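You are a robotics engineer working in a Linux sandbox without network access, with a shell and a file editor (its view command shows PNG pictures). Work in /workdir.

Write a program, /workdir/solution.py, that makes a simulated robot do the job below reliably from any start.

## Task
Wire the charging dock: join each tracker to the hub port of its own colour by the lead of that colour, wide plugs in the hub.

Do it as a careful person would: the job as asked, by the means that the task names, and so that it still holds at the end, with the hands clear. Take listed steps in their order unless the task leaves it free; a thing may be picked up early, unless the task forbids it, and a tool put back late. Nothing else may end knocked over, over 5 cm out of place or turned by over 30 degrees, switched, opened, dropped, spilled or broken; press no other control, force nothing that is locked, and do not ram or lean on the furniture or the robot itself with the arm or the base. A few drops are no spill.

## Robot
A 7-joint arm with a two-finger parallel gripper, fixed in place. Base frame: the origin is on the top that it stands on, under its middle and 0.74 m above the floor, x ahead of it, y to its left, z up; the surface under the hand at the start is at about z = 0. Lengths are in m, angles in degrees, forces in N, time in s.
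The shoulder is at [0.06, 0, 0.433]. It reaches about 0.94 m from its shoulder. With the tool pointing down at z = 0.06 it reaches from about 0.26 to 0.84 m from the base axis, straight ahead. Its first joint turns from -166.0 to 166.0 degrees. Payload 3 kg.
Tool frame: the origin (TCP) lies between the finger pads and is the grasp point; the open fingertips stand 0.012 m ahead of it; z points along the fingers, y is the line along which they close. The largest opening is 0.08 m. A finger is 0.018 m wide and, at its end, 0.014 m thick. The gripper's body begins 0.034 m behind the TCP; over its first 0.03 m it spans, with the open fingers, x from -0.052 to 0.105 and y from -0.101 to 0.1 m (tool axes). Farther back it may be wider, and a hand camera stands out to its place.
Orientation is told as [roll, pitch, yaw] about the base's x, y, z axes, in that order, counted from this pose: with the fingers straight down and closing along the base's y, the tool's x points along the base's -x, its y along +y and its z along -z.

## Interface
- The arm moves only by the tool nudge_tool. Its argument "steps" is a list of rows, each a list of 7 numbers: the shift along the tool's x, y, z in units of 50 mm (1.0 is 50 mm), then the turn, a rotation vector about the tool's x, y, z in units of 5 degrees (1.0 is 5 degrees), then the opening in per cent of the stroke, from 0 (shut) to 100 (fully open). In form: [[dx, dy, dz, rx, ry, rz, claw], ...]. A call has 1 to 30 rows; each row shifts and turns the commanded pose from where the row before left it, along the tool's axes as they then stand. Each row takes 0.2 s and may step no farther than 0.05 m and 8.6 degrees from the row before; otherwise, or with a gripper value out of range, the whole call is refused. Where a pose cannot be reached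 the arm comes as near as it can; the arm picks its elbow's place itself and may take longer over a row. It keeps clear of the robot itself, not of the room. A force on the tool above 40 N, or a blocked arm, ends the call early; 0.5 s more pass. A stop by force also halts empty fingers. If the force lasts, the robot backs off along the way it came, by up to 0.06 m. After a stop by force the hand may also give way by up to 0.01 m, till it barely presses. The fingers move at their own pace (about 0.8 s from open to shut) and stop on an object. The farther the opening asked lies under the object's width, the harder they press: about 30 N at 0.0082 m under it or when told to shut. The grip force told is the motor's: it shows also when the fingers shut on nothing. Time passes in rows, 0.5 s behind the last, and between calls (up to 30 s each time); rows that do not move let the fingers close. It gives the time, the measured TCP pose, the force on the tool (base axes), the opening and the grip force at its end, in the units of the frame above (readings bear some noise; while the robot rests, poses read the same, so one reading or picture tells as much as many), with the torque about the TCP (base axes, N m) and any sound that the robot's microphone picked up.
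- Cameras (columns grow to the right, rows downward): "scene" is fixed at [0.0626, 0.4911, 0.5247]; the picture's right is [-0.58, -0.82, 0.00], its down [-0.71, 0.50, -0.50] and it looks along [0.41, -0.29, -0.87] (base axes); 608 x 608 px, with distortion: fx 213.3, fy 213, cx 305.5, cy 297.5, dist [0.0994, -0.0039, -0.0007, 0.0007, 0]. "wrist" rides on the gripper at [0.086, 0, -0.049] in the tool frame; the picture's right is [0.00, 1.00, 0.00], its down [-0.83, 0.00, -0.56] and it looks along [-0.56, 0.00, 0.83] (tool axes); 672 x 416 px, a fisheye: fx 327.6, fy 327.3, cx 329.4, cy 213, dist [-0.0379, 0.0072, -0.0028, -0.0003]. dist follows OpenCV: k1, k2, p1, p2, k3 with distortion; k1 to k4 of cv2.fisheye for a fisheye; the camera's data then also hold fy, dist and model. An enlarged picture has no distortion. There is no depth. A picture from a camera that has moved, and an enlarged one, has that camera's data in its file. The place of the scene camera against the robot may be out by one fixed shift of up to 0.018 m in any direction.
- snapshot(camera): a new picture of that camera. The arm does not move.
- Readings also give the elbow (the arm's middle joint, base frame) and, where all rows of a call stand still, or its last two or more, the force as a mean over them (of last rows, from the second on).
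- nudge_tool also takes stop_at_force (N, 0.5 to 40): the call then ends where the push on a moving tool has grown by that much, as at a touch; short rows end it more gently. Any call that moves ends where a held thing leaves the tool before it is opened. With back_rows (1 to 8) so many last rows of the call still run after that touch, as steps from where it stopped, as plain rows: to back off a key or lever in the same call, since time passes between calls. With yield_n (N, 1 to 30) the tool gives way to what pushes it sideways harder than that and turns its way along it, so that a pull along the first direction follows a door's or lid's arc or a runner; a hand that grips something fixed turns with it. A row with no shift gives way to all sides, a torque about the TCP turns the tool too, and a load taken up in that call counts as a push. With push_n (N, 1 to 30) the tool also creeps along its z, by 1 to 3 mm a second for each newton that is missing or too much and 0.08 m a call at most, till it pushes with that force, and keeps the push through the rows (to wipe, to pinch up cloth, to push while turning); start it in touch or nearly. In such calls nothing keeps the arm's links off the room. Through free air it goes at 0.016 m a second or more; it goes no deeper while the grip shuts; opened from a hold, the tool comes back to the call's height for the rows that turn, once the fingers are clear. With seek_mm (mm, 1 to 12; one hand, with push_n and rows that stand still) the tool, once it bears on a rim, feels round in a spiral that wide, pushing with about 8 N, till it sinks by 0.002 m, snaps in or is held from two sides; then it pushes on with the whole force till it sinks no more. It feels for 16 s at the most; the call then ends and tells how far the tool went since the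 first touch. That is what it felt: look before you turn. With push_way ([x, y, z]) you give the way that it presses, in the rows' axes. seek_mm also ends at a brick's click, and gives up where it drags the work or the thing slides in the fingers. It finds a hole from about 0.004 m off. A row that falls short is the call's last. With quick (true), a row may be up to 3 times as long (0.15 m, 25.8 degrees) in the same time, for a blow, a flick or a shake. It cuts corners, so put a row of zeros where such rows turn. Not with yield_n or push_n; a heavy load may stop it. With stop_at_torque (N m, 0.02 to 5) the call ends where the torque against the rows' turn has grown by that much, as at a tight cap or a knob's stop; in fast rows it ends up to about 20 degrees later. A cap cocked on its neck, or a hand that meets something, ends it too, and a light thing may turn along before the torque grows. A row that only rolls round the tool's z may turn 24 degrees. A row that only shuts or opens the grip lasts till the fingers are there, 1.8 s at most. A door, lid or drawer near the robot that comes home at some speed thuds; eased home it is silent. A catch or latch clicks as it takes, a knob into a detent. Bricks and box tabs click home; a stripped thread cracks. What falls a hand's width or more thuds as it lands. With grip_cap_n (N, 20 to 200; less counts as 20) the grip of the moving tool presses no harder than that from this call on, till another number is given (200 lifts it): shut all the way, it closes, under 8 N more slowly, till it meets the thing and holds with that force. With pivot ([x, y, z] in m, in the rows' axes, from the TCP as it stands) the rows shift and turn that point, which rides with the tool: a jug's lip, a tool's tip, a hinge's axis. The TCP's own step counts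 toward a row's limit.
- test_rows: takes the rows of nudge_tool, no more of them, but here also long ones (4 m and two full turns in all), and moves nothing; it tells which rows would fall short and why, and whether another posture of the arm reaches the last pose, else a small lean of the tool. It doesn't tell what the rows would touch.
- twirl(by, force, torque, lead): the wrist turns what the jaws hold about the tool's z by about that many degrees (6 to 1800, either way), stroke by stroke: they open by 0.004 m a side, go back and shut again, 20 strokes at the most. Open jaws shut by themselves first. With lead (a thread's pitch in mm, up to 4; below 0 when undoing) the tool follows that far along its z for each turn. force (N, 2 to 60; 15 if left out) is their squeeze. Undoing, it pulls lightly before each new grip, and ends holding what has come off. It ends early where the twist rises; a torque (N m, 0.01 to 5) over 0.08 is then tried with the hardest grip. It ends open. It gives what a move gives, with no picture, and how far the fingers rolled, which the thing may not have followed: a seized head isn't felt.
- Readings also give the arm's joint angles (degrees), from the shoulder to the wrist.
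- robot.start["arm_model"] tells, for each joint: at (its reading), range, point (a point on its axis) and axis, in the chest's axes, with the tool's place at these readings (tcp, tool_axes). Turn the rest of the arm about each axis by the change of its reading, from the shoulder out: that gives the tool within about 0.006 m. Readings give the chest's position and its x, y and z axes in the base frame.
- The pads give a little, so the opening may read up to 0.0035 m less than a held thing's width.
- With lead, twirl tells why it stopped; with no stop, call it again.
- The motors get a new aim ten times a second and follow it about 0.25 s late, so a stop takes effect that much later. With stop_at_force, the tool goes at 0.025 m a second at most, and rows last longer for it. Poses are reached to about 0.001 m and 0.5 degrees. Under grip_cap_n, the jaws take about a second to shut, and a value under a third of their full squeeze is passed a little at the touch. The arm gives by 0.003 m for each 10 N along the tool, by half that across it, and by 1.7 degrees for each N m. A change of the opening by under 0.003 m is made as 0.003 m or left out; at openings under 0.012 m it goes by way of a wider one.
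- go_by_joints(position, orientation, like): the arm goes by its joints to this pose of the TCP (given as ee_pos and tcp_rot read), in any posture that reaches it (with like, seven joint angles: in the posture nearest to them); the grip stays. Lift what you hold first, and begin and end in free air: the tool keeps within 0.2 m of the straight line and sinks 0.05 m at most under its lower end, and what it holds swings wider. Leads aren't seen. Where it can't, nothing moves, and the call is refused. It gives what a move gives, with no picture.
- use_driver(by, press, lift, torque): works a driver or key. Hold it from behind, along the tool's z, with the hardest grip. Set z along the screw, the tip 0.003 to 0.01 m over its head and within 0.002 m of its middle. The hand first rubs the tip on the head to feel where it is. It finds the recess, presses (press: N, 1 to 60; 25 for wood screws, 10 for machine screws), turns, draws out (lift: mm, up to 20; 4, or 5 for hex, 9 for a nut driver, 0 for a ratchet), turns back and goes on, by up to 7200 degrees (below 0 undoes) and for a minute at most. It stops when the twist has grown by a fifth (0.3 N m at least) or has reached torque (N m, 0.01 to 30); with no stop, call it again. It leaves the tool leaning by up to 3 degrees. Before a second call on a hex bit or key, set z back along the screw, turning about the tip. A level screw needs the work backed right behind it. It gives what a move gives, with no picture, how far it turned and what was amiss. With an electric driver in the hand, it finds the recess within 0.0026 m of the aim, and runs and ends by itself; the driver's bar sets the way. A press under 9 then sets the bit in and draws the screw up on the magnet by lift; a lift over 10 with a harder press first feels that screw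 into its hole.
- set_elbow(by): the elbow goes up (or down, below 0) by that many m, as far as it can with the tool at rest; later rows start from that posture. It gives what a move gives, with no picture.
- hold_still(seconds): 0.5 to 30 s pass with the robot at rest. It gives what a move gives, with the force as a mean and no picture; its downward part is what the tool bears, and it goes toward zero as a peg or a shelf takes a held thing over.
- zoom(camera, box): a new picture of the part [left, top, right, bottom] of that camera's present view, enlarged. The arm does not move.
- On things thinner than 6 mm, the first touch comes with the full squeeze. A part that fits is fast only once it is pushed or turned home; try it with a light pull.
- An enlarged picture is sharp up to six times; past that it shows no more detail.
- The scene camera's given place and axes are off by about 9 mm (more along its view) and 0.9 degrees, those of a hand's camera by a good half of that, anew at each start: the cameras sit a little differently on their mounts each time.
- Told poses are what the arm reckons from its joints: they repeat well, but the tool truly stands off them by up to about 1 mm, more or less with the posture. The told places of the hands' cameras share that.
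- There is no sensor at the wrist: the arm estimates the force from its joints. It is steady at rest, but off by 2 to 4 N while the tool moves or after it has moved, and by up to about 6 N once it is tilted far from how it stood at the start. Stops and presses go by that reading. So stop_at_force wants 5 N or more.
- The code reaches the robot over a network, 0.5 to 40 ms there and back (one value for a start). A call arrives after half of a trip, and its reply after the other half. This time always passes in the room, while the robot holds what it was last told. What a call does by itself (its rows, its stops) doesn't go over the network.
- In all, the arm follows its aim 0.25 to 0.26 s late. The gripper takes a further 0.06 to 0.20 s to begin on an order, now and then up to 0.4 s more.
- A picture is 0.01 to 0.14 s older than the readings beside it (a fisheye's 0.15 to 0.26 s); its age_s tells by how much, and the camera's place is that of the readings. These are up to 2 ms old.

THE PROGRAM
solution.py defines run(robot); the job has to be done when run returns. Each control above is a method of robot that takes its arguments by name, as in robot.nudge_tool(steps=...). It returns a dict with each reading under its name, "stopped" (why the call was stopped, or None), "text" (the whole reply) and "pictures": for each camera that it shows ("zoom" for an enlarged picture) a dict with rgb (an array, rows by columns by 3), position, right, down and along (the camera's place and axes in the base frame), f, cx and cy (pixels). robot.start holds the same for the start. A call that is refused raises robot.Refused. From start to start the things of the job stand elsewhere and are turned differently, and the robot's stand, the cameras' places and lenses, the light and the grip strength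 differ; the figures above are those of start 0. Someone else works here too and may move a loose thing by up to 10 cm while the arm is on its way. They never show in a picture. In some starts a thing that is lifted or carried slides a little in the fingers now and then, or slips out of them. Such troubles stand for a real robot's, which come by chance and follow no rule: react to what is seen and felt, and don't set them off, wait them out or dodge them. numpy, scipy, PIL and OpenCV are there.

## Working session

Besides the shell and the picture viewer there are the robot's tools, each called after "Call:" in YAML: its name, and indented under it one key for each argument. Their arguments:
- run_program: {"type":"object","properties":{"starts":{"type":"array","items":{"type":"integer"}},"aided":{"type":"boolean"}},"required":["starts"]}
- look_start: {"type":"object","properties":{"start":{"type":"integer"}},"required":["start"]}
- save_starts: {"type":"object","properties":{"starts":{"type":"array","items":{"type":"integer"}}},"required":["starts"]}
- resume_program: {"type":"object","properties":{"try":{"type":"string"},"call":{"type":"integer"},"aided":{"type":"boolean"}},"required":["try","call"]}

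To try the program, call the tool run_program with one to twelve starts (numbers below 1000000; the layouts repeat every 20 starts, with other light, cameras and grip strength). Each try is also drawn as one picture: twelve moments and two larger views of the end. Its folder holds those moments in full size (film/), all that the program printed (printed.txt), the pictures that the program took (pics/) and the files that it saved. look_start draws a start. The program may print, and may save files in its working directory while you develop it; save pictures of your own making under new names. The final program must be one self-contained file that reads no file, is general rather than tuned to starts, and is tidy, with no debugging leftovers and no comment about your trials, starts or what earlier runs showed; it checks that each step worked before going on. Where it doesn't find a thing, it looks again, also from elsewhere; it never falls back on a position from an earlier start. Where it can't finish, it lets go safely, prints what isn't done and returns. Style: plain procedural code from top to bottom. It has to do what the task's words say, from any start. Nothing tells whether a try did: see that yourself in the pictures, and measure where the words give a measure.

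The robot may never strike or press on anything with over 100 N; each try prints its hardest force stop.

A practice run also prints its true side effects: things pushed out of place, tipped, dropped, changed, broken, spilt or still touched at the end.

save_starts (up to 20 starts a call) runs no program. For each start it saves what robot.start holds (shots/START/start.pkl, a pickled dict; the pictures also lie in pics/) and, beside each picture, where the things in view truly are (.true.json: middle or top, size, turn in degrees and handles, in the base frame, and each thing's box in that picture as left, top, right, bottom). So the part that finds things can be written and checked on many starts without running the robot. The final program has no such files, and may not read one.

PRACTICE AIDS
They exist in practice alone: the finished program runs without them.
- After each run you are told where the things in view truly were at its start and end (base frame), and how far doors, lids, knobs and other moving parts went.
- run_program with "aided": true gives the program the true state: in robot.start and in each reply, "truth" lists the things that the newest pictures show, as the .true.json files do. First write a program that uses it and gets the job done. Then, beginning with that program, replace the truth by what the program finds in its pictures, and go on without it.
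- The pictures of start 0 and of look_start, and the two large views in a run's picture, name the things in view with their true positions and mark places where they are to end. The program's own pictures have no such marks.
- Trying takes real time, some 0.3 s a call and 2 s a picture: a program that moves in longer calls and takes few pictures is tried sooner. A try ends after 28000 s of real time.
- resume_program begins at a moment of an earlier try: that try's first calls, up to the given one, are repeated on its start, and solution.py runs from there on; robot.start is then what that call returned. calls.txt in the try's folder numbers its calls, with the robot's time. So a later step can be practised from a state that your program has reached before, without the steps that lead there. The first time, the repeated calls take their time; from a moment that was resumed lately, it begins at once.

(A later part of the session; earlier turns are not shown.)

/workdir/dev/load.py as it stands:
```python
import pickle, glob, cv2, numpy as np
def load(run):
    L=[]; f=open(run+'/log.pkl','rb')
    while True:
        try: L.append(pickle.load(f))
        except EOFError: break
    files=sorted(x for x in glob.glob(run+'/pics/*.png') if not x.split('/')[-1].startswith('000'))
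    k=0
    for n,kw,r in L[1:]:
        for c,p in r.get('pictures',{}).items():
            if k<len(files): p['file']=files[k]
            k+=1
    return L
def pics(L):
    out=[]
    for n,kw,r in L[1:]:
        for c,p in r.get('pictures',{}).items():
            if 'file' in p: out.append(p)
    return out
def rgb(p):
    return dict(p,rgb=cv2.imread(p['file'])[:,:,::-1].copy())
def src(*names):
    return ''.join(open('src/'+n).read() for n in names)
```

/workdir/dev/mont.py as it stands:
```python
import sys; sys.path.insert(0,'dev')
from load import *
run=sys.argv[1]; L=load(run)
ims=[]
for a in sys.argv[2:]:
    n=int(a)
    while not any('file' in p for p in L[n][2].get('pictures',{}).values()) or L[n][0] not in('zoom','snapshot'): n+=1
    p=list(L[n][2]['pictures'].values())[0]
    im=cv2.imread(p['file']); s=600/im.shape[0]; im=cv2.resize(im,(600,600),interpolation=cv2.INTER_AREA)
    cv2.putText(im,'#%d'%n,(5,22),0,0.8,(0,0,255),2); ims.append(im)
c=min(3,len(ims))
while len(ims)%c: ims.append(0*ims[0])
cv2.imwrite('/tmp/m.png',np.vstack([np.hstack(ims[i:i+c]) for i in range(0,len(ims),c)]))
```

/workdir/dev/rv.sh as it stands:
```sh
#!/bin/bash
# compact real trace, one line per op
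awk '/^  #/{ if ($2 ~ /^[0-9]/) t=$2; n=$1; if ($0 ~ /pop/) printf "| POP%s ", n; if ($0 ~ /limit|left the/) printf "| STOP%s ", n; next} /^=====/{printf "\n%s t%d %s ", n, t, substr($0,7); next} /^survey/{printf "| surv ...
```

View /tmp/m.png

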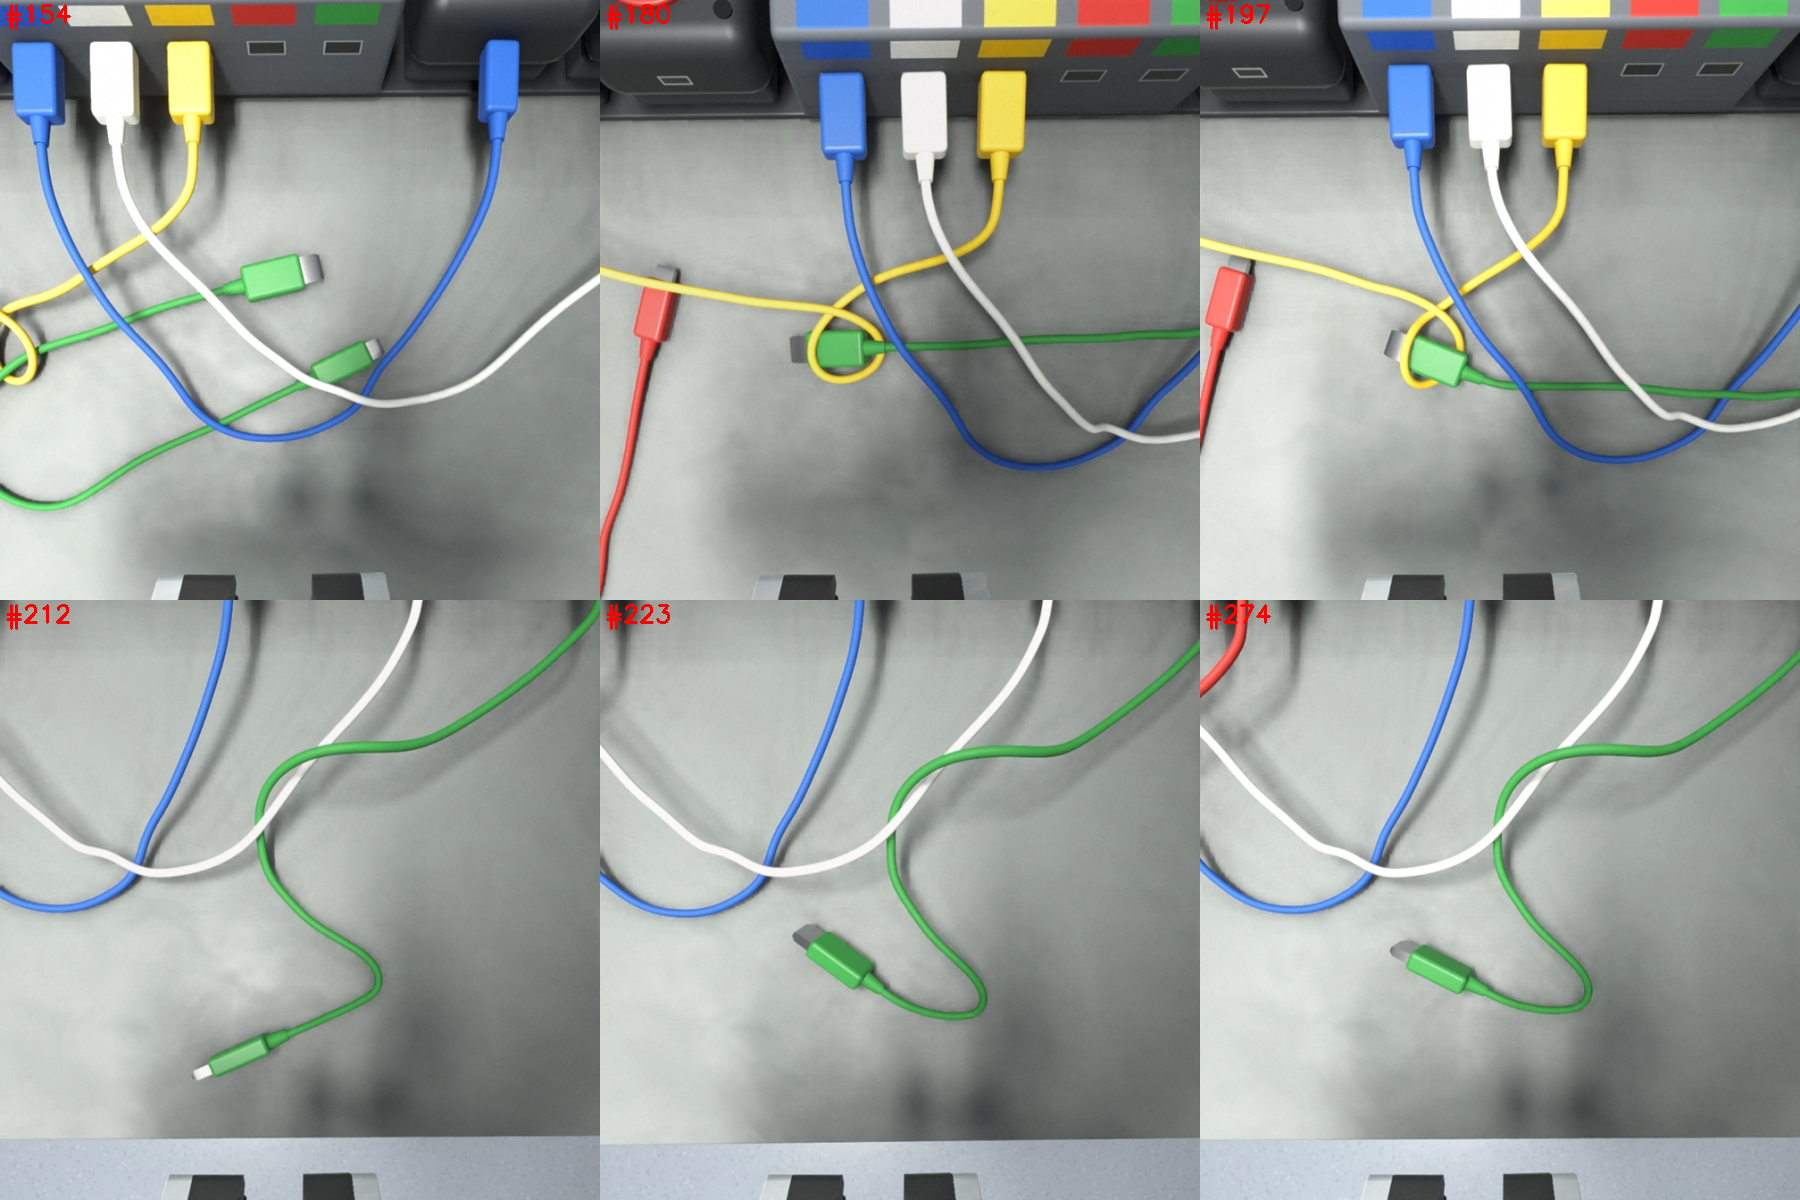

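```bash
cd /workdir; cat dev/phys.py; wc -l dev/fake.py; cat dev/fake.py
```

```text
"""My own rough cable model, for comparing handling orders."""
import sys,glob,time,pickle,os; sys.path.insert(0,'dev')
import numpy as np, mujoco, cv2
from scipy.spatial.transform import Rotation as Rot
cv2.setNumThreads(1)
PORTS={('green','wide'):-0.058,('red','wide'):-0.029,('yellow','wide'):0,('white','wide'):0.029,('blue','wide'):0.058,('green','narrow'):-0.262,('white','narrow'):-0.19,('blue','narrow'):-0.118,('red','narrow'):0.118,('yellow','narrow'):0.19}
RGB={'red':(220,50,45),'yellow':(230,200,30),'green':(40,160,50),'blue':(40,100,220),'white':(235,235,235)}
CAX=np.array([[0.0,1.0,0.0],[-0.8274,0.0,-0.5616],[-0.5616,0.0,0.8274]]).T
TD=np.diag([-1.,1,-1]); W={'wide':.0079,'narrow':.0059}; TP={'wide':.0225,'narrow':.020}
PAR=dict(EI=2.8e-4,rho=0.016,plug=0.0075,mu=0.5,tau=0.08,rest=1.0,fl=0.0,N=17,L=0.34,dt=0.004)
def layouts():
    if os.path.exists('dev/layouts.pkl'): return pickle.load(open('dev/layouts.pkl','rb'))
    from lay import layout
    known={2:(.275,.271),4:(.375,.271),5:(.375,.271),6:(.325,.221),9:(.275,.221),14:(.375,.271),16:(.375,.271),17:(.375,.271)}
    out={}
    for n in range(20):
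        d,hx,fy,_=layout(n); hx,fy=known.get(n,(hx,fy))
        out[n]=(hx,fy,{(c,k):(d[f'{k} {c} plug']['centre'][0]-hx,d[f'{k} {c} plug']['centre'][1]-fy,np.radians(d[f'{k} {c} plug']['yaw']+90)) for c,k in PORTS})
    pickle.dump(out,open('dev/layouts.pkl','wb')); return out
def plug_xml(c,k,s,P):
    w=W[k]; m=P['plug']
    return f'<geom name="{c}{k}" type="box" size=".013 {w} .0045" mass="{m}" class="l"/><geom type="box" pos="{s*(TP[k]+.013)/2} 0 0" size="{(TP[k]-.013)/2} {w-.002} .002" mass="{m/5}" class="t"/><geom type="capsule" fromto="{-s*.014} 0 0 {-s*.020} 0 0" size=".0027" mass="{m/10}" class="l"/>'
def build(cols,hx,fy,P):
    N=P['N']; l=P['L']/N; k=P['EI']/l; x=''; eq=''
    for c in cols:
        s=f'<body name="{c}wide"><freejoint/>'+plug_xml(c,'wide',-1,P)
        J=f'<joint type="ball" stiffness="{k}" damping="{k*P["tau"]}" frictionloss="{P["fl"]}" armature="2e-7" %s/>'
        for i in range(N): s+=f'<body name="{c}{i}" pos="{.0225 if i==0 else l} 0 0">'+J%''+f'<geom type="capsule" fromto="0 0 0 {l} 0 0" size=".0018" mass="{P["rho"]*l}" class="l"/>'
        s+=f'<body name="{c}narrow" pos="{l+.0225} 0 0">'+J%'pos="-.0225 0 0"'+plug_xml(c,'narrow',1,P)+'</body>'*(N+2); x+=s
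        for kk in W: eq+=f'<weld name="{c}{kk}" site1="s{c}{kk}" site2="p{c}{kk}" active="false" solref=".008 1" solimp=".9995 .9999 .001" torquescale="1"/>'
        x=x.replace(f'<geom name="{c}wide"',f'<site name="p{c}wide" euler="0 0 180"/><geom name="{c}wide"').replace(f'<geom name="{c}narrow"',f'<site name="p{c}narrow"/><geom name="{c}narrow"')
        x+=''.join(f'<site name="s{c}{kk}" pos="{PORTS[c,kk]} .0140 .034" euler="0 0 -90"/>' for kk in W)
    dock='<geom class="d" pos="0 -.0505 .028" size=".078 .05 .028"/><geom class="d" pos="-.036 -.03 .003" size=".265 .036 .003"/>'+''.join(f'<geom class="d" pos="{u} -.0325 .028" size=".032 .032 .027"/>' for (c,kk),u in PORTS.items() if kk=='narrow')
    dock+=f'<geom class="d" pos="-.433 .172 .053" size=".045 .043 .053"/><geom class="d" pos="-.48 .1 .005" size=".135 .12 .005"/><geom class="d" pos="{.055-hx} {.12-fy} .08" size=".1 .1 .02"/>'
    fing=''.join(f'<body name="f{s}" gravcomp="1"><joint name="f{s}" type="slide" axis="0 {s} 0" range="0 .04" damping="60" armature="1"/><geom class="h" pos="0 {s*.007} .003" size=".009 .007 .009"/><geom class="h" pos="0 {s*.0115} -.020" size=".0095 .009 .014" friction=".4"/></body>' for s in (-1,1))
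    return mujoco.MjModel.from_xml_string(f'''<mujoco><size memory="60M"/><option timestep="{P['dt']}" integrator="implicitfast" cone="elliptic" impratio="5" iterations="25" tolerance="1e-6" jacobian="sparse"/>
<default><geom solref=".004 1" solimp=".97 .995 .0005" friction="{P['mu']} .003 .0001"/><default class="l"><geom contype="1" conaffinity="15"/></default><default class="t"><geom contype="8" conaffinity="0"/></default>
<default class="d"><geom type="box" contype="2" conaffinity="0"/></default><default class="h"><geom type="box" contype="4" conaffinity="10" friction="1.0 .005 .0001" condim="4" mass=".03" priority="1" solimp=".995 .9995 .0005"/></default></default>
<worldbody><geom name="table" type="box" pos="-.21 -.1 -.05" size=".5 .35 .05" contype="3" conaffinity="8"/><geom type="plane" pos="0 0 -.74" size="3 3 1" contype="2" conaffinity="8"/>{dock}{x}
<body name="hand" gravcomp="1">{''.join(f'<joint name="{n}" type="slide" axis="{a}" damping="250"/>' for n,a in zip("xyz",("1 0 0","0 1 0","0 0 1")))}{''.join(f'<joint name="{n}" axis="{a}" damping="1.8" armature=".01"/>' for n,a in zip("cba",("0 0 1","0 1 0","1 0 0")))}
<inertial pos="0 0 0" mass="1" diaginertia=".003 .003 .003"/><body name="tool" quat="0 0 1 0" gravcomp="1"><geom class="h" pos="0 0 -.064" size=".024 .1 .03" friction=".4"/><geom class="h" pos=".085 0 -.06" size=".02 .022 .018" friction=".4"/>{fing}</body></body></worldbody>
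<equality>{eq}{''.join(f'<weld name="g{i}" body1="tool" body2="{cols[0]}wide" active="false" solref=".008 1" solimp=".998 .9995 .001" torquescale=".05"/>' for i in range(3))}<joint joint1="f1" joint2="f-1" solref=".004 1" solimp=".99 .999 .001"/></equality>
<actuator>{''.join(f'<position joint="{n}" kp="5000"/>' for n in "xyz")}{''.join(f'<position joint="{n}" kp="34"/>' for n in "cba")}<position joint="f1" kp="6000" forcerange="-12 12"/></actuator></mujoco>''')
class World:
    def __init__(s,n,seed=0,cols=None,**par):
        s.P=P=dict(PAR,**par); s.hx,s.fy,pl=layouts()[n%20]; s.cols=cols or list(RGB); s.rg=rg=np.random.default_rng(seed)
        s.m=m=build(s.cols,s.hx,s.fy,P); s.d=d=mujoco.MjData(m); N=P['N']; l=P['L']/N
        for j,c in enumerate(rg.permutation(s.cols)):
            x,y,h=pl[c,'wide']; a=m.jnt_qposadr[m.body(c+'wide').jntadr[0]]
            if seed: x,y=x+rg.normal()*.004,max(y+rg.normal()*.004,.03)
            d.qpos[a:a+3]=x,y,.005+.0065*j; d.qpos[a+3:a+7]=np.cos((h+np.pi)/2),0,0,np.sin((h+np.pi)/2)
            ang=np.clip(((np.arange(N)+.5)*l-(P['L']-.094)/2)/.03,0,np.pi); dd=np.diff(np.r_[0,ang,np.pi])
            for i,t in enumerate(dd):
                d.qpos[a+7+4*i:a+11+4*i]=np.cos(t/2),0,0,np.sin(t/2); t*=P['rest']; m.qpos_spring[a+7+4*i:a+11+4*i]=np.cos(t/2),0,0,np.sin(t/2)
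        s.q=m.joint('x').qposadr[0]; s.v=m.joint('x').dofadr[0]; s.eq={(c,k):m.equality(c+k).id for c in s.cols for k in W}; s.heard=''
        s.hg=set(np.where(m.geom_contype==4)[0]); s.ip=s.v; s.pull={k:0 for k in s.eq}; s.hold={k:rg.uniform(5,9) for k in s.eq}
        s.jump(np.array([0,.15,.2]),Rot.from_euler('ZYX',[90,30,0],degrees=True).as_matrix()@TD,.03); s.run(.6)
    def six(s,p,A):
        e=Rot.from_matrix(A@TD).as_euler('ZYX'); e[0]=(e[0]+np.radians(60))%(2*np.pi)-np.radians(60); return np.r_[p,e]
    def jump(s,p,A,w):
        s.d.ctrl[:6]=s.d.qpos[s.q:s.q+6]=s.six(p,A); s.d.ctrl[6]=s.d.qpos[s.q+6]=s.d.qpos[s.q+7]=w/2; s.d.qvel[s.v:]=0; mujoco.mj_forward(s.m,s.d)
    def pose(s): q=s.d.qpos[s.q:s.q+6]; return q[:3].copy(),Rot.from_euler('ZYX',q[3:]).as_matrix()@TD
    def width(s): return max(0,s.d.qpos[s.q+6]+s.d.qpos[s.q+7])
    def force(s): return -s.d.qfrc_constraint[s.v:s.v+3]
    def touching(s): g=s.d.contact.geom; return bool(np.isin(g,list(s.hg)).any())
    def run(s,T,to=None,w=None,stop=None):
        d=s.d; n=max(1,int(round(T/.02))); c0=d.ctrl[:6].copy(); sub=int(round(.02/s.P['dt']))
        for i in range(n):
            if to is not None: d.ctrl[:6]=c0+(to-c0)*(i+1)/n
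            if w is not None: d.ctrl[6]+=np.clip((w/2 if w>1e-4 else -.003)-d.ctrl[6],-.001,.001)
            mujoco.mj_step(s.m,d,sub)
            for k,e in s.eq.items():
                if d.eq_active[e] and k!=getattr(s,'fresh',None):
                    r=np.where((d.efc_type==0)&(d.efc_id==e))[0]; f=np.linalg.norm(d.efc_force[r[:3]])
                    s.pull[k]+=.4*(f-s.pull[k])
                    if s.pull[k]>s.hold[k]*(1 if s.width()<.017 or d.qpos[s.q+2]>.07 else 5) and (abs(d.efc_force[r[2]])<.8*f or d.qpos[s.q+2]>.06): d.eq_active[e]=0; s.heard+='pop'; s.pull[k]=0; print('   [pop]',k)
            if stop and stop(): return False
        return True
    def pinch(s,on):
        m,d=s.m,s.d; E=[m.equality(f'g{i}').id for i in range(3)]
        for e in E: d.eq_active[e]=0
        if not on: return []
        F=[m.body(f'f{i}').id for i in (-1,1)]; B=m.geom_bodyid[d.contact.geom]; t=m.body('tool').id
        side=[{int(b[0]+b[1]-f) for b,c in zip(B,d.contact) if f in b and c.dist<0 and abs(c.frame[:3]@d.xmat[t].reshape(3,3)[:,1])>.8} for f in F]
        both=[b for b in side[0]&side[1] if b and b not in F]; both.sort(key=lambda b:-m.body_mass[b]); seen=set(); out=[]
        for b in both:
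            if m.body_rootid[b] in seen or len(out)==3: continue
            seen.add(m.body_rootid[b]); e=E[len(out)]; out.append(m.body(b).name); m.eq_obj2id[e]=b; R0,R1=d.xmat[t].reshape(3,3),d.xmat[b].reshape(3,3)
            m.eq_data[e,:3]=0; m.eq_data[e,3:6]=(d.xpos[b]-d.xpos[t])@R0; m.eq_data[e,6:10]=Rot.from_matrix(R0.T@R1).as_quat(scalar_first=True); m.eq_data[e,10]=1 if m.body_mass[b]>.004 else .02; d.eq_active[e]=1
        return out
    def plug(s,c,k):
        t=s.d.site('p'+c+k); return t.xpos.copy(),t.xmat.reshape(3,3).copy()
    def brief(s,c,k):
        p,R=s.plug(c,k); return np.r_[p[:2]*1000,(np.degrees(np.arctan2(R[1,0],R[0,0]))+270)%360-180]
    def cord(s,c):
        p,R=s.plug(c,'narrow'); return np.array([s.d.body(f'{c}{i}').xpos for i in range(s.P['N'])]+[p-R[:,0]*.0225])
    def paint(s,proj,eye,shape,f):
        im=np.full(shape+(3,),(185,190,205),np.uint8); B=lambda *a:np.array(np.meshgrid(*a)).reshape(3,-1).T
        def poly(Q,col,convex=True):
            p,z=proj(Q)
            if (z>.008).any(): cv2.fillConvexPoly(im,cv2.convexHull(np.clip(p[z>.008]*16,-4e5,4e5).astype(np.int32)),col,cv2.LINE_AA,4)
        poly(B(np.linspace(-.7,.29,34),np.linspace(-.3,.25,23),[0]),(150,150,147))
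        poly(B([-.3,.23],[-.07,.006],[0,.006]),(60,60,65))
        poly(B([-.078,.078],[-.1,0],[.006,.056]),(105,108,118))
        for (c,k),u in PORTS.items():
            if k=='narrow': poly(B([u-.032,u+.032],[-.064,0],[.006,.055]),(70,70,76))
        for (c,k),u in PORTS.items(): poly(B([u-.011,u+.011],[-.022,-.002] if k=='wide' else [-.04,-.02],[.056]),RGB[c])
        it=[]
        for c in s.cols:
            C=s.cord(c); C=np.vstack([C[:1],np.c_[.75*C[:-1]+.25*C[1:],.25*C[:-1]+.75*C[1:]].reshape(-1,3),C[-1:]])
            for a,b in zip(C,C[1:]): it.append(((a[2]+b[2])/2+.0018,np.vstack([a+OCT,b+OCT]),RGB[c]))
            for k in W:
                p,R=s.plug(c,k); w=W[k]
                it.append((p[2]+.002,B([.013,TP[k]],[-w+.002,w-.002],[-.0015,.0015])@R.T+p,(100,100,100)))
                it.append((p[2]+.0021,np.vstack([OCT*[0,1.85,1.85]-[.013,0,0],OCT*[0,1.3,1.3]-[.0225,0,0]])@R.T+p,RGB[c]))
                it.append((p[2]+.0035,B([-.013,.013],[-w,w],[-.0037,.0037])@R.T+p,RGB[c]))
        p,A=s.pose(); h=s.width()/2+.0002
        for sd in (-1,1): it.append((p[2]-.012,B([-.009,.009],[sd*h,sd*(h+.014)],[-.03,.012])@A.T+p,(40,40,42)))
        for _,Q,col in sorted(it,key=lambda t:t[0]): poly(Q,col)
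        return im
    def top(s):
        return s.paint(lambda Q:(np.c_[(.30-Q[:,0])*900,(Q[:,1]+.035)*900],np.ones(len(Q))),None,(290,600),0)
OCT=np.array([[np.cos(a)*np.cos(b),np.sin(a)*np.cos(b),np.sin(b)] for a in np.arange(8)*np.pi/4 for b in (-.8,0,.8)]+[[0,0,1],[0,0,-1]])*.0018
106 dev/fake.py
"""Run the program's sources on my own cable model. usage: fake.py OUTDIR START..."""
import sys; sys.path.insert(0,'dev')
import os; os.environ['OMP_NUM_THREADS']=os.environ['OPENBLAS_NUM_THREADS']='1'
from phys import *
import contextlib,traceback
np.set_printoptions(suppress=True,linewidth=170,legacy='1.25')
class Robot:
    Refused=Exception
    def __init__(s,n):
        rg=np.random.default_rng(n); f=rg.uniform(.8,1.25) if n>=20 else 1
        s.w=w=World(n,seed=n//20*n,EI=PAR['EI']*f); s.o=np.array([w.hx,w.fy,0]); s.p,s.A=w.pose(); s.t=0; s.n=0; s.op=.03; s.film=[]; s.hard=0; s.stiff=set(); s.start=s.rep(); s.pops=0
    def rep(s,stopped=None,quiet=False):
        w=s.w; p,A=w.pose(); F=w.force(); s.n+=1; wd=w.width(); wd=wd-.0007 if s.op==0 and wd>.008 else wd-.0008 if s.op==0 and wd>.004 else max(0,wd-.002) if s.op==0 else wd
        r=dict(t=round(s.t,1),ee_pos=(p+s.o).tolist(),tcp_rot=Rot.from_matrix(A@TD).as_euler('xyz',degrees=True).tolist(),force=F.tolist(),gripper_width=round(wd,4),stopped=stopped,text='')
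        if w.heard: r['heard']=w.heard; s.pops+=w.heard.count('pop')
        print('  #%d %.0f'%(s.n,s.t),(p*1000).round(1),np.round(r['tcp_rot']),'F',F.round(),'w',round(wd*1000,1),w.heard,stopped or ''); w.heard=''; return r
    def test_rows(s,steps):
        A=s.A; ok=True; h=None
        for r in steps:
            A=A@Rot.from_rotvec(np.radians(np.array(r[3:6])*5)).as_matrix(); g=np.degrees(np.arctan2(A[1,0],A[0,0]))
            h=(g+252)%360-252 if h is None else h+(g-h+180)%360-180; ok&=-195<h<50
        return {'text':'every row is in reach' if ok else 'would fall short'}
    def held(s):
        w=s.w; p,A=w.pose()
        if s.op>0 or w.width()<.002: return None
        k=min(w.eq,key=lambda k:np.linalg.norm(w.plug(*k)[0]-p-A[:,2]*.008-A[:,0]*.008)); return k if np.linalg.norm(w.plug(*k)[0]-p)<.05 else None
    def near_port(s,k):
        w=s.w; p,R=w.plug(*k); tip=p+R[:,0]*TP[k[1]]
        for q,u in PORTS.items():
            e=np.array([u,0,.034])-tip
            if q[1]==k[1] and np.hypot(e[0],e[2])<.0037 and e[1]>-.008 and R[1,0]<-.975 and abs(R[2,2])>.96: return q,e
        return None,None
    def nudge_tool(s,steps,stop_at_force=None,push_n=None,seek_mm=None,push_way=None,**o):
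        assert 1<=len(steps)<=30; w=s.w; s.t+=.5; d=w.d
        if seek_mm:
            s.t+=3; k=s.held(); q,e=s.near_port(k) if k else (None,None)
            if q is None or q!=k:
                w.run(.2); print('   [no port]',k,q); return s.rep()
            w.run(.2,d.ctrl[:6]+np.r_[e*[1,0,1],0,0,0]); p,R=w.plug(*k)
            w.run(.5,d.ctrl[:6]+np.r_[0,.0138-p[1],0,0,0,0],stop=lambda:np.linalg.norm(w.force())>15); w.run(.1); p,R=w.plug(*k); s.p,s.A=w.pose()
            if p[1]<.0155:
                w.fresh=k; w.m.site_quat[w.m.site('s'+k[0]+k[1]).id]=Rot.from_matrix(Rot.from_euler('z',-90,degrees=True).as_matrix()*[1,np.sign(R[2,2]),np.sign(R[2,2])]).as_quat(scalar_first=True)
                d.eq_active[w.eq[k]]=1; site=w.m.site_pos[w.m.site('s'+k[0]+k[1]).id]; site[1]=.014
                if w.rg.random()<.15: s.stiff.add(k); site[1]=.017; w.run(.2,d.ctrl[:6]+np.r_[0,.003,0,0,0,0]); s.p,s.A=w.pose()
                else: w.heard+='snap'; s.stiff.discard(k)
                w.run(.1); return s.rep('it sank')
            d.ctrl[:6]=w.six(s.p,s.A); return s.rep('it sank')
        if stop_at_force and stop_at_force>30:
            k=s.held(); s.t+=2
            if k in s.stiff and w.rg.random()<.6: s.stiff.discard(k); w.m.site_pos[w.m.site('s'+k[0]+k[1]).id][1]=.014; w.fresh=k; w.heard+='snap'; w.run(.2,d.ctrl[:6]-np.r_[0,.003,0,0,0,0]); s.p,s.A=w.pose()
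            return s.rep('the force on the tool changed')
        P=[]; p,A=s.p,s.A
        for r in steps:
            r=np.array(r); assert np.linalg.norm(r[:3])<=1.0001 and np.linalg.norm(r[3:6])*5<=8.6 and 0<=r[6]<=100.001,r
            p=p+A@r[:3]*.05; A=A@Rot.from_rotvec(np.radians(r[3:6]*5)).as_matrix(); P.append((p,A,r[6]*.0008,np.linalg.norm(r[:3])*.05))
        F0=w.force(); lim=lambda:np.linalg.norm(w.force())>40 or (stop_at_force and np.linalg.norm(w.force()-F0)>stop_at_force)
        shut=s.op>0 and steps[-1][6]==0
        if steps[0][6]>0: w.pinch(False)
        had=s.op==0 and w.width()>.003; ran=False; sink=np.zeros(3)
        for p,A,op,dist in P:
            T=max(.2,dist/.025) if stop_at_force else .2
            if dist<1e-6 and abs(op-s.op)>1e-4: T=max(.2,abs(op-w.width())*10+.25)
            s.t+=T; s.op=op; here=d.qpos[w.q+2]
            if min(here,p[2])>.08 and not w.touching() and w.calm>.4: w.jump(p,A,op); s.p,s.A=p,A; continue
            if push_n: way=A@np.array(push_way if push_way is not None else [0,0,1]); sink=sink+way*np.clip(push_n-w.force()@way,-8,8)*.0002; p=p+sink
            ran=True; w.calm=0 if w.touching() else w.calm+T
            if not w.run(T*(.5 if stop_at_force else 1),w.six(p,A),op,lim):
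                f=np.linalg.norm(w.force()); s.hard=max(s.hard,f); s.p,s.A=w.pose(); w.run(.15,w.six(s.p,s.A)); return s.rep('the force on the tool changed' if f<40 else 'passed its limit')
            s.p,s.A=p,A
            if had and op==0 and w.width()<.001: return s.rep('the held thing left the tool')
        if ran: w.run(.2,w=s.op)
        if shut: print('   [held]',*w.pinch(True))
        w.fresh=getattr(w,'fresh',None) if s.op==0 else None
        return s.rep()
    def snapshot(s,camera): return {'pictures':{'wrist':s.zoom(camera,[128,0,544,416])['pictures']['zoom']}}
    def zoom(s,camera,box):
        p,A=s.w.pose(); c=p+A@np.array([0.0855,0.0,-0.0495]); A=A@CAX; dx,dy=((box[0]+box[2])/2-330)/327,((box[1]+box[3])/2-213)/327; A=A@Rot.from_rotvec([-dy,dx,0]).as_matrix(); f=336/np.tan((box[2]-box[0])/2/327)
        def proj(Q): q=(Q-c)@A; return q[:,:2]/np.maximum(q[:,2:],1e-3)*f+335.5,q[:,2]
        s.t+=.7; return {'pictures':{'zoom':dict(position=c+s.o,right=A[:,0],down=A[:,1],along=A[:,2],f=f,cx=335.5,cy=335.5,rgb=s.w.paint(proj,c,(672,672),f))}}
World.calm=1
def one(out,n,code):
    t0=time.time(); G={}
    with open(f'{out}/{n}.txt','w',buffering=1) as f, contextlib.redirect_stdout(f):
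        r=Robot(n); exec(compile(code,'solution.py','exec'),G); G["LIMIT"]=int(os.environ.get("LIMIT",1200)); exec(os.environ.get("SET",""),G)
        G['find_ports']=lambda arm:(G['work_from'](arm,r.o,np.eye(3)),dict(PORTS))[1]
        def in_hand(arm,bench,plug,expected,*_):
            for k in G['missing'](bench,plug['colour']):
                p,R=r.w.plug(plug['colour'],k); pose=np.r_[p,np.arctan2(R[1,0],R[0,0]),np.arcsin(R[2,0])]; e=pose-expected
                if np.linalg.norm(e[:3])<.014 and abs(e[3])<.25 and abs(e[4])<.45 and abs(R[2,1])<.3: print('in hand',k,(e*1000).round(1)); return k,pose+r.w.rg.normal(size=5)*[.0003,.001,.001,.01,.02]
        G['see_in_hand']=in_hand
        def shot(label):
            im=r.w.top()[:,:,::-1].copy(); cv2.putText(im,f'{len(r.film)} {label}',(5,282),0,.6,(0,0,0),2); r.film.append(im)
        def pr(*a,**k):
            if str(a[0]).startswith('====='): shot(f'{a[1]} {a[2]}'); a=(a[0],len(r.film)-1)+a[1:]
            print(*a,**k)
        G['print']=pr; err=''
        try: G['run'](r)
        except Exception: traceback.print_exc(file=f); err='ERROR'
        shot('end')
    F=r.film; pickle.dump([cv2.imencode('.png',i)[1] for i in F],open(f'{out}/{n}.pkl','wb'))
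    left=[c[0]+k[0] for (c,k),e in r.w.eq.items() if not r.w.d.eq_active[e] or (c,k) in r.stiff]
    print(n,'OK ' if not left else 'FAIL '+' '.join(left),err,'ops',len(F)-1,'pops',r.pops,'t %.0f hard %.0f cpu %.0f'%(r.t,r.hard,time.time()-t0),flush=True)
if __name__=='__main__':
    out=sys.argv[1]; os.makedirs(out,exist_ok=True); code=''.join(open(f).read() for f in sorted(glob.glob('src/[a-z]_*.py'))); open(out+'/code.py','w').write(code)
    from multiprocessing import Pool
    with Pool(2,maxtasksperchild=1) as p: p.starmap(one,[(out,int(n),code) for n in sys.argv[2:]],1)
```

```bash
cd /workdir; cat dev/fv.sh; cat dev/ff.py; ls /tmp/f4 | head -50; dev/fv.sh /tmp/f4 9 | cut -c1-260 | head -70
```

```text
#!/bin/bash
# compact stand-in trace
grep -v '^  #' $1/$2.txt | grep -v '^in hand\|^seek snap\|^{\|^survey\|^seat' | awk '/^=====/{printf "\n%s ", substr($0,7); next}{printf "| %s ", $0}' | sed 's/  */ /g; s/ False//; s/step \[-\?0. -\?0.\] //; s/out \[-\?0. -\?0.\] //; s/ refused 0//; s/run-in 0 //; s/roll 0 //; s/turn 0 //' | cut -c1-${3:-230}; echo
import sys,pickle,cv2,numpy as np
# film of a stand-in run: ff.py DIR START [first [count]]
F=[cv2.imdecode(i,1) for i in pickle.load(open(f'{sys.argv[1]}/{sys.argv[2]}.pkl','rb'))]
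a=int(sys.argv[3]) if len(sys.argv)>3 else 0; F=F[a:a+(int(sys.argv[4]) if len(sys.argv)>4 else 15)]
while len(F)%3: F.append(0*F[0])
cv2.imwrite('/tmp/m.png',cv2.resize(np.vstack([np.hstack(F[i:i+3]) for i in range(0,len(F),3)]),None,fx=.8,fy=.8,interpolation=cv2.INTER_AREA))
0.pkl
0.txt
1.pkl
1.txt
10.pkl
10.txt
11.pkl
11.txt
12.pkl
12.txt
13.pkl
13.txt
14.pkl
14.txt
15.pkl
15.txt
16.pkl
16.txt
18.pkl
18.txt
19.pkl
19.txt
2.pkl
2.txt
3.pkl
3.txt
5.pkl
5.txt
6.pkl
6.txt
7.pkl
7.txt
8.pkl
8.txt
9.pkl
9.txt
code.py

0 yellow narrow 0.99 [54.4 99.8] -11 -0.5 | grip body at 0 tilt 14 open 18 price 0.00 | [held] yellownarrow 
1 yellow wide 0.99 [112.2 96.4] -79 0.45 | grip body at 0 tilt 14 roll 4 open 22 price 0.12 | [held] yellowwide 
2 blue wide 1.0 [-58.6 24.3] -24 0.31 | grip body at 0 tilt 25 roll 4 open 22 price 0.17 | [held] bluewide 
3 blue narrow 0.99 [-110.9 29.8] -35 -0.33 | grip body at 1 tilt 35 turn 19 open 27 price 0.79 | take failed 6.8 
4 blue narrow 0.99 [-109.8 31. ] -36 -0.37 | grip body at 1 tilt 35 turn 19 open 27 price 2.29 | take failed 5.3 
5 blue narrow 1.0 [-108.6 32.1] -36 -0.37 | grip body at 1 tilt 35 turn 19 open 27 price 3.81 | [held] bluenarrow | take failed 4.3 0.0123 
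6 blue narrow 1.0 [-107.9 33. ] -34 -0.42 | grip cord at -16 tilt 20 open 12 out [34. 50.] price 3.96 | [held] | take failed 12.3 0 
7 white wide 0.96 [-247.4 64.1] 28 0.45 | grip any at 0 tilt 30 roll -4 open 22 price 3.42 | [held] whitewide | put down [-215. 80.] 0 
8 white wide 0.95 [-212.7 77.4] 19 0.44 | grip collar at -24 tilt 7 turn 8 open 15 run-in -1 price 0.78 | [held] whitewide 
9 white narrow 0.82 [-172.9 33.8] -46 -0.06 | grip body at 1 tilt 35 turn 10 roll 4 open 22 price 0.54 | [held] whitenarrow 
10 green narrow 1.0 [-42.4 66.6] 5 -0.41 | grip body at 0 tilt 25 open 18 price 0.05 | [held] greennarrow | seek 2.5 None | [held] greennarrow | press False False 0.0044 [-0.30045844396731425, -0.9929999879191221, -0.4792148835675
11 green narrow proud | [held] greennarrow | press False 0.0044 [0.2834148781533952, -0.976689252932874, -0.4049075664737337] 
12 green narrow proud | [held] greennarrow | press True 0.0044 [0.18341569925125478, -1.0246355116104113, -0.5011524867755818] 
13 green wide 1.0 [-62.6 48.9] 47 0.44 | grip body at 0 tilt 25 turn -19 open 31 price 0.54 | [held] greenwide | take failed -0.0 0.0216 
14 green wide 1.0 [-67.6 49.6] 43 0.44 | grip body at 0 tilt 25 turn -19 open 31 price 2.04 | [held] greenwide | take failed 0.0 0.0221 
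15 green wide 1.0 [-71.4 51.2] 45 0.44 | grip body at 0 tilt 25 turn -19 open 31 price 3.76 | [held] greenwide | take failed 0.0 0.0219 
16 green wide 1.0 [-73.1 52.8] 44 0.33 | grip any at 0 tilt 30 turn -14 open 28 price 4.10 | [held] greenwide | put down [-50. 80.] 52 
17 green wide 1.0 [-50.8 78.8] 55 0.44 | grip body at 0 tilt 14 turn -10 roll -4 open 26 price 0.29 | [held] greenwide 
18 blue narrow 0.99 [-152.5 26.8] -46 -0.34 | grip cord at -44 tilt 20 turn 4 open 12 out [42. 43.] price 6.39 | [held] blue14 | put down [-110. 170.] -34 | [pop] ('green', 'wide') | [pop] ('white', 'wide') | [pop] ('white', 'narr
19 red narrow 1.0 [143.9 51. ] -9 -0.44 | grip body at 0 tilt 14 open 18 price 0.00 | [held] rednarrow 
20 red wide 1.0 [225.1 42. ] 24 0.44 | grip collar at -23 tilt 7 open 12 run-in -2 price 0.50 | [held] redwide | seek 2.0 None | press False False 0.0047 [5.085883937862525, -0.9064462638128283, -2.1607011123236766] 
21 red wide proud | [pop] ('red', 'wide') | [held] | press False 0.0044 [-0.08348858143278731, -0.04042434517484017, 0.09243938062422308] 
22 red wide 0.78 [-13.9 38.4] -42 -0.28 | grip cord at -160 tilt 7 turn 13 open 12 price 8.65 | [held] | take failed -0.0 0 
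23 red wide 0.74 [-13.4 41.5] -46 0.14 | grip cord at -160 tilt 7 turn 27 open 12 price 11.62 | [held] | take failed 0.0 0 
24 red wide 0.63 [-7.1 42.4] -46 -0.11 | grip cord at -128 tilt 7 turn 4 open 12 out [43. 42.] price 9.31 | [held] red6 | put down [220. 80.] 34 
25 white wide 0.92 [81.6 89.8] 46 0.34 | grip cord at -36 tilt 7 open 12 out [-44. 41.] price 3.98 | [held] white2 | put down [-20. 120.] 34 
26 white wide 0.96 [-21.6 119.6] 36 0.35 | grip collar at -23 tilt 7 open 12 run-in -1 price 0.73 | [held] whitewide 
27 white narrow 0.91 [-148.5 67. ] -34 -0.19 | grip body at 0 tilt 25 roll 8 open 18 price 0.34 | [held] whitenarrow 
28 red wide 0.99 [77.1 51.1] -57 0.41 | grip any at -12 tilt 7 turn -15 roll 8 open 28 out [14. 9.] price 3.80 | [held] redwide | take failed -0.0 0.0171 
29 red wide 0.99 [76.2 54. ] -62 0.42 | grip cord at -84 tilt 7 turn 4 open 12 out [53. 29.] price 4.87 | [held] | take failed 0.0 0 
30 red wide 0.99 [77. 54.3] -63 0.34 | grip any at -12 tilt 7 turn -15 roll 11 open 28 out [16. 8.] price 5.36 | [held] redwide | take failed 0.1 0.0169 
31 red wide 0.98 [74.5 55.7] -61 0.37 | grip cord at -96 tilt 20 turn 4 open 12 out [52. 30.] price 6.46 | [held] red6 | take failed 0.0 0 
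32 blue narrow 0.98 [-74.1 106.3] -54 -0.34 | grip body at 0 tilt 14 open 18 price 0.31 | [held] bluenarrow 
33 red wide 0.99 [75.2 54.9] -64 0.34 | grip any at -12 tilt 7 roll 8 open 22 out [11. 6.] price 6.55 | [held] redwide | put down [220. 80.] 17 
34 red wide 1.0 [221.9 78.6] 32 0.45 | grip collar at -23 tilt 7 open 12 run-in -2 price 0.83 | [held] redwide 
35 green wide 0.0 [-258.2 259.3] 157 0.0 | grip cord at -20 tilt 20 turn -22 open 18 out [-23. -55.] price 4.34 refused 5 | [held] green8 | take failed 0.0 0 
36 green wide 0.0 [-259.4 257.4] 143 0.0 | grip cord at -16 tilt 20 turn -13 open 18 out [-34. -49.] price 6.21 refused 11 | [held] | take failed 2.9 0 
37 green wide 0.0 [-222.3 256.2] 139 0.0 | grip cord at -24 tilt 7 turn -13 open 18 out [-38. -46.] price 7.48 refused 6 | [held] | take failed 2.9 0 
38 green wide 0.0 [-223.3 254.5] 134 0.0 | grip cord at -16 tilt 7 turn -13 open 18 out [-42. -43.] price 9.11 refused 10 | [held] green7 | take failed -0.0 0 
39 green wide 0.0 [-272.6 259.2] 162 0.0 | grip cord at -20 tilt 7 turn -22 open 18 out [-19. -57.] price 10.57 refused 3 | [held] | take failed 2.8 0 
40 green wide 0.0 [-238.2 258.5] 152 0.0 | grip cord at -20 tilt 20 turn -22 open 18 out [-28. -53.] price 11.71 refused 3 | [held] green8 | take failed 0.0 0 | Not done: these plugs are not in their ports: wide green 
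```

```bash
cd /workdir; for r in runs/01[1-5]*; do echo "$r ops $(grep -c '^=====' $r/trace.txt) pops $(grep -c ' pop' $r/trace.txt) putdowns $(grep -c '^put down' $r/trace.txt) failed $(grep -c '^take failed' $r/trace.txt) t $(grep '^  #' $r/trace.txt | awk '$2 ~ /^[0-9]/{t=$2} END{print t}') $(grep -E '^(Not|All)' $r/trace.txt | cut -c1-150)"; done; grep -h ' pop' runs/01[1-5]*/trace.txt | cut -c1-220
```

```text
runs/011_start0 ops 10 pops 0 putdowns 0 failed 0 t 350.7 
runs/011_start4 ops 10 pops 1 putdowns 0 failed 0 t 322.2 
runs/011_start5 ops 10 pops 0 putdowns 0 failed 0 t 355.1 
runs/012_start0 ops 3 pops 0 putdowns 0 failed 0 t 59.3 
runs/012_start4 ops 3 pops 0 putdowns 0 failed 0 t 55.5 
runs/012_start5 ops 3 pops 0 putdowns 0 failed 0 t 52.1 
runs/013_start21 ops 12 pops 2 putdowns 4 failed 2 t 304.1 Not done: these plugs are not in their ports: wide red, wide yellow, wide white, wide blue, narrow green
runs/013_start28 ops 14 pops 1 putdowns 1 failed 4 t 324.6 Not done: these plugs are not in their ports: wide white, narrow green
runs/013_start32 ops 12 pops 1 putdowns 1 failed 4 t 317.3 Not done: these plugs are not in their ports: wide red, wide white, narrow green
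runs/014_start41 ops 20 pops 0 putdowns 3 failed 8 t 432.1 Not done: these plugs are not in their ports: wide yellow, wide white, wide blue, narrow yellow
runs/014_start43 ops 16 pops 2 putdowns 3 failed 1 t 428.6 Not done: these plugs are not in their ports: narrow red
runs/014_start46 ops 17 pops 1 putdowns 2 failed 5 t 426.0 Not done: these plugs are not in their ports: wide green, narrow yellow, narrow red, narrow blue
runs/015_start44 ops 31 pops 2 putdowns 10 failed 9 t 758.8 Not done: these plugs are not in their ports: wide green, narrow yellow, narrow green, narrow blue
runs/015_start47 ops 12 pops 0 putdowns 1 failed 0 t 431.5 All five leads are plugged in.
runs/015_start50 ops 22 pops 0 putdowns 11 failed 2 t 778.4 Not done: these plugs are not in their ports: wide red
  #140 171.6 [0.1133, 0.2982, 0.0478] [-0.8, 25.5, 86.5] F [1.7, 1.3, -0.4] w 0.0114 42.5 [67, 32, 9, 148, -23, 26, 12] pop 
  #103 169.5 [0.405, 0.3343, 0.09] [-0.2, 13.7, 89.9] F [0.6, 1.9, -0.6] w 0.0149 43.8 [55, 33, -9, 130, -10, 27, -33] pop 
  #137 240.7 [0.205, 0.4001, 0.0564] [0.0, 6.9, 89.5] F [0.2, 0.4, 0.0] w 0.0146 43.7 [68, 34, 0, 140, -14, 12, -8] pop 
  #90 127.7 [0.2162, 0.28, 0.0905] [-0.2, 24.9, 89.8] F [0.8, 1.6, 2.8] w 0.0149 39.3 [74, 24, -9, 151, -14, 29, -11] pop 
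  #131 226.1 [0.433, 0.3317, 0.09] [0.0, 43.1, 90.1] F [-2.2, -1.7, -0.8] w 0.0151 39.2 [65, 46, -15, 107, -16, 63, -27] pop 
  #100 154.7 [0.3829, 0.2799, 0.0901] [-0.2, 35.0, 89.6] F [-0.8, -2.6, -0.2] w 0.015 36.7 [34, 35, 13, 127, -39, 54, -10] pop 
  #151 230.8 [0.1805, 0.3357, 0.0171] [-0.2, 20.1, 88.5] F [1.6, -2.5, -1.1] w 0.0018 37.2 [49, 41, 15, 138, -45, 27, 18] pop 
  #259 406.5 [0.421, 0.323, 0.0165] [0.0, 7.1, 99.2] F [0.1, -0.6, -0.3] w 0.0022 32.6 [27, 46, 10, 125, -47, 18, -19] pop 
  #422 730.7 [0.2928, 0.4113, 0.0218] [0.4, 9.0, 107.5] F [2.1, -4.8, 2.4] w 0.0047 31.3 [44, 45, 12, 126, -45, 22, -10] pop stopped in row 8: the force on the tool passed its limit at 46 N (the readings are from after t
  #427 742.9 [0.3548, 0.3686, 0.1434] [0.0, 21.8, 90.3] F [-1.0, 1.4, 2.0] w 0.0222 0.0 [36, 28, 18, 127, -29, 48, -13] pop 
```

```bash
cd /workdir; dev/rv.sh runs/015_start47 300; python3 dev/mont.py runs/015_start50 137 166 288 312 330 356
```

```text
| calibration [-4.46 0.48 -2.96 -5.36 0.85 8.15 -0.12] [376.18 270.4 0.11 -7.95] 0.26 [56, 60, 59, 180, 180] | rims [0.88 0.85 0.88 0.82 0.77 0.16] | calibration [-3.25 0.71 -3.48 -4.06 -3.39 2.22 1.48] [376. 270.35 0.17 0.5] 0.59 [58, 60, 63, 206, 204, 47, 51] | discs [0.19, 0.118, -0.19, -0.118, -
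#22 t30 yellow narrow 0.9 [48.7 56.8] -1 -0.39 | grip body at 0 tilt 14 open 18 price 0.00 | in hand narrow 0.84 [1.1 -0.7 0. 3.3 0.] 0.81 [1.2 -1.6 0.3 1.3 -90.9] | seek snap -2.1 [-0.0001, -0.0056, 0.0012] | seat yellow narrow 0.62 [0.3 -1.3 0. 17.6 0.] 
#36 t52 yellow wide 0.93 [105.4 62.2] -56 0.33 | grip body at 0 tilt 14 roll 8 open 22 price 0.24 | in hand wide 0.87 [1. -0.4 -0. -4.2 0.] 0.87 [1. 0.5 -1.1 -5.9 -6.] | seek snap -0.5 [-0.0009, -0.0065, 0.0021] | seat yellow wide 0.79 [-0.5 -0.2 0. 27.1 0.] 
#50 t84 blue wide 0.98 [-102.4 108.8] 17 0.47 | grip body at 0 tilt 14 open 22 price 0.00 | in hand wide 0.71 [1.2 0.3 -0. 7. 0.] 0.84 [1.1 1.9 -2.5 4.7 1.5] | seek 4.3 [-0.0001, -0.0054, -0.0012] | press True True 0.0039 [-2.1, 29.0, -0.5] | seat blue wide 0.85 [-0.2 -0.9 -0. 2.7 0.] 
#69 t117 blue narrow 0.9 [-142.5 75.3] -52 -0.3 | grip body at 0 tilt 14 roll 4 open 18 price 0.12 | in hand narrow 0.85 [0.8 -1. 0. -5.4 0.] 0.85 [0.8 -1. 0.1 -4.9 -0.9] | seek snap -1.5 [-0.0009, -0.0055, 0.0011] | seat blue narrow 0.72 [-0.2 -1.1 0. 7.6 0.] 
#83 t146 white wide 0.98 [-173. 26.3] -15 0.35 | grip collar at -23 tilt 7 open 12 run-in -1 price 0.50 | in hand wide 0.99 [1.1 -1.2 0. 9.7 0.] 1.03 [1. -1.4 -0.7 -7.3 -144.] | in hand narrow 0.83 [-0.3 -0.9 -0. -90. 0.] 0.78 [1.2 -10.2 8.2 -63.3 -163.8] | seek snap -1.5 [-0.0006, -0.0064, 0.0014] 
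#101 t176 white narrow 0.83 [-194.7 43.4] -67 -0.43 | grip body at 0 tilt 14 roll 11 open 18 price 0.33 | in hand narrow 0.94 [1.1 -1.5 0. -30.9 0.] 1.02 [1. -3.9 0.9 -27.4 -231.4] | seek snap -1.7 [-0.0005, -0.0055, 0.0005] | seat white narrow 0.96 [-0.4 -0.6 0. 19.5 0.] 
#115 t203 green narrow 0.98 [-53.2 77.8] -1 -0.39 | grip body at 0 tilt 25 open 18 price 0.05 | in hand narrow 0.93 [1.2 -0.1 0. -2.7 0.] 0.93 [1.2 0.4 -0.7 -1.7 -14.] | seek 1.2 [-0.0009, -0.0027, -0.0012] | press True True 0.0037 [-1.3, 29.6, -0.1] | seat green narrow 0.8 [-0. -1.1 -0. -17.9 0.] 
#134 t238 green wide 0.85 [-3.8 54.7] 57 0.17 | grip cord at -52 tilt 7 turn -4 open 12 out [-50. 32.] price 4.15 | put down [-95. 170.] 34 
#149 t262 green wide 0.95 [-90.1 213.9] 72 0.23 | grip body at 0 tilt 14 open 22 price 0.00 | in hand wide 0.74 [0.9 1. -0. 9.2 0.] 0.83 [0.8 2.6 -2.5 9.3 -0.5] | seek snap 0.7 [-0.0003, -0.0094, -0.0017] | seat green wide 0.95 [-0.2 -1.4 0. 1.5 0.] 
#163 t288 red narrow 0.93 [151.5 28.5] 33 -0.36 | grip body at 0 tilt 25 roll -4 open 18 price 0.17 | in hand narrow 0.95 [1.4 -0.4 0. 6.4 0.] 0.95 [1.4 -0.6 0.4 3.5 8.9] | seek -5.9 [-0.0003, -0.0094, 0.0073] | in hand narrow 0.96 [-0.3 3.9 0. -5.1 0.] 0.96 [-0.3 4.2 -0.6 -7.9 -24.5] | seek -2.4 [-
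#189 t354 red narrow 0.95 [112.2 24.] 6 -0.49 | grip body at 0 tilt 14 open 18 price 0.00 | in hand narrow 0.58 [1.1 0.2 0. 15.9 0.] 0.82 [1.2 0.6 1.8 5.9 -223.9] | seek snap -1.7 [0.0001, -0.0054, 0.0007] | seat red narrow 0.73 [-0.8 -1.4 0. 8.3 0.] 
#203 t378 red wide 0.96 [201.3 67.7] 40 0.48 | grip collar at -23 tilt 7 open 12 run-in -1 price 0.80 | in hand wide 0.85 [1. 0.9 0. -12.6 0.] 0.88 [0.9 2.4 -1.9 -8.8 -7.1] | seek 3.9 [-0.0009, -0.002, -0.0013] | press True True 0.0048 [0.0, 37.3, 0.5] | seat red wide 0.84 [-0.2 -1.3 0. 6. 0.] | sea
```

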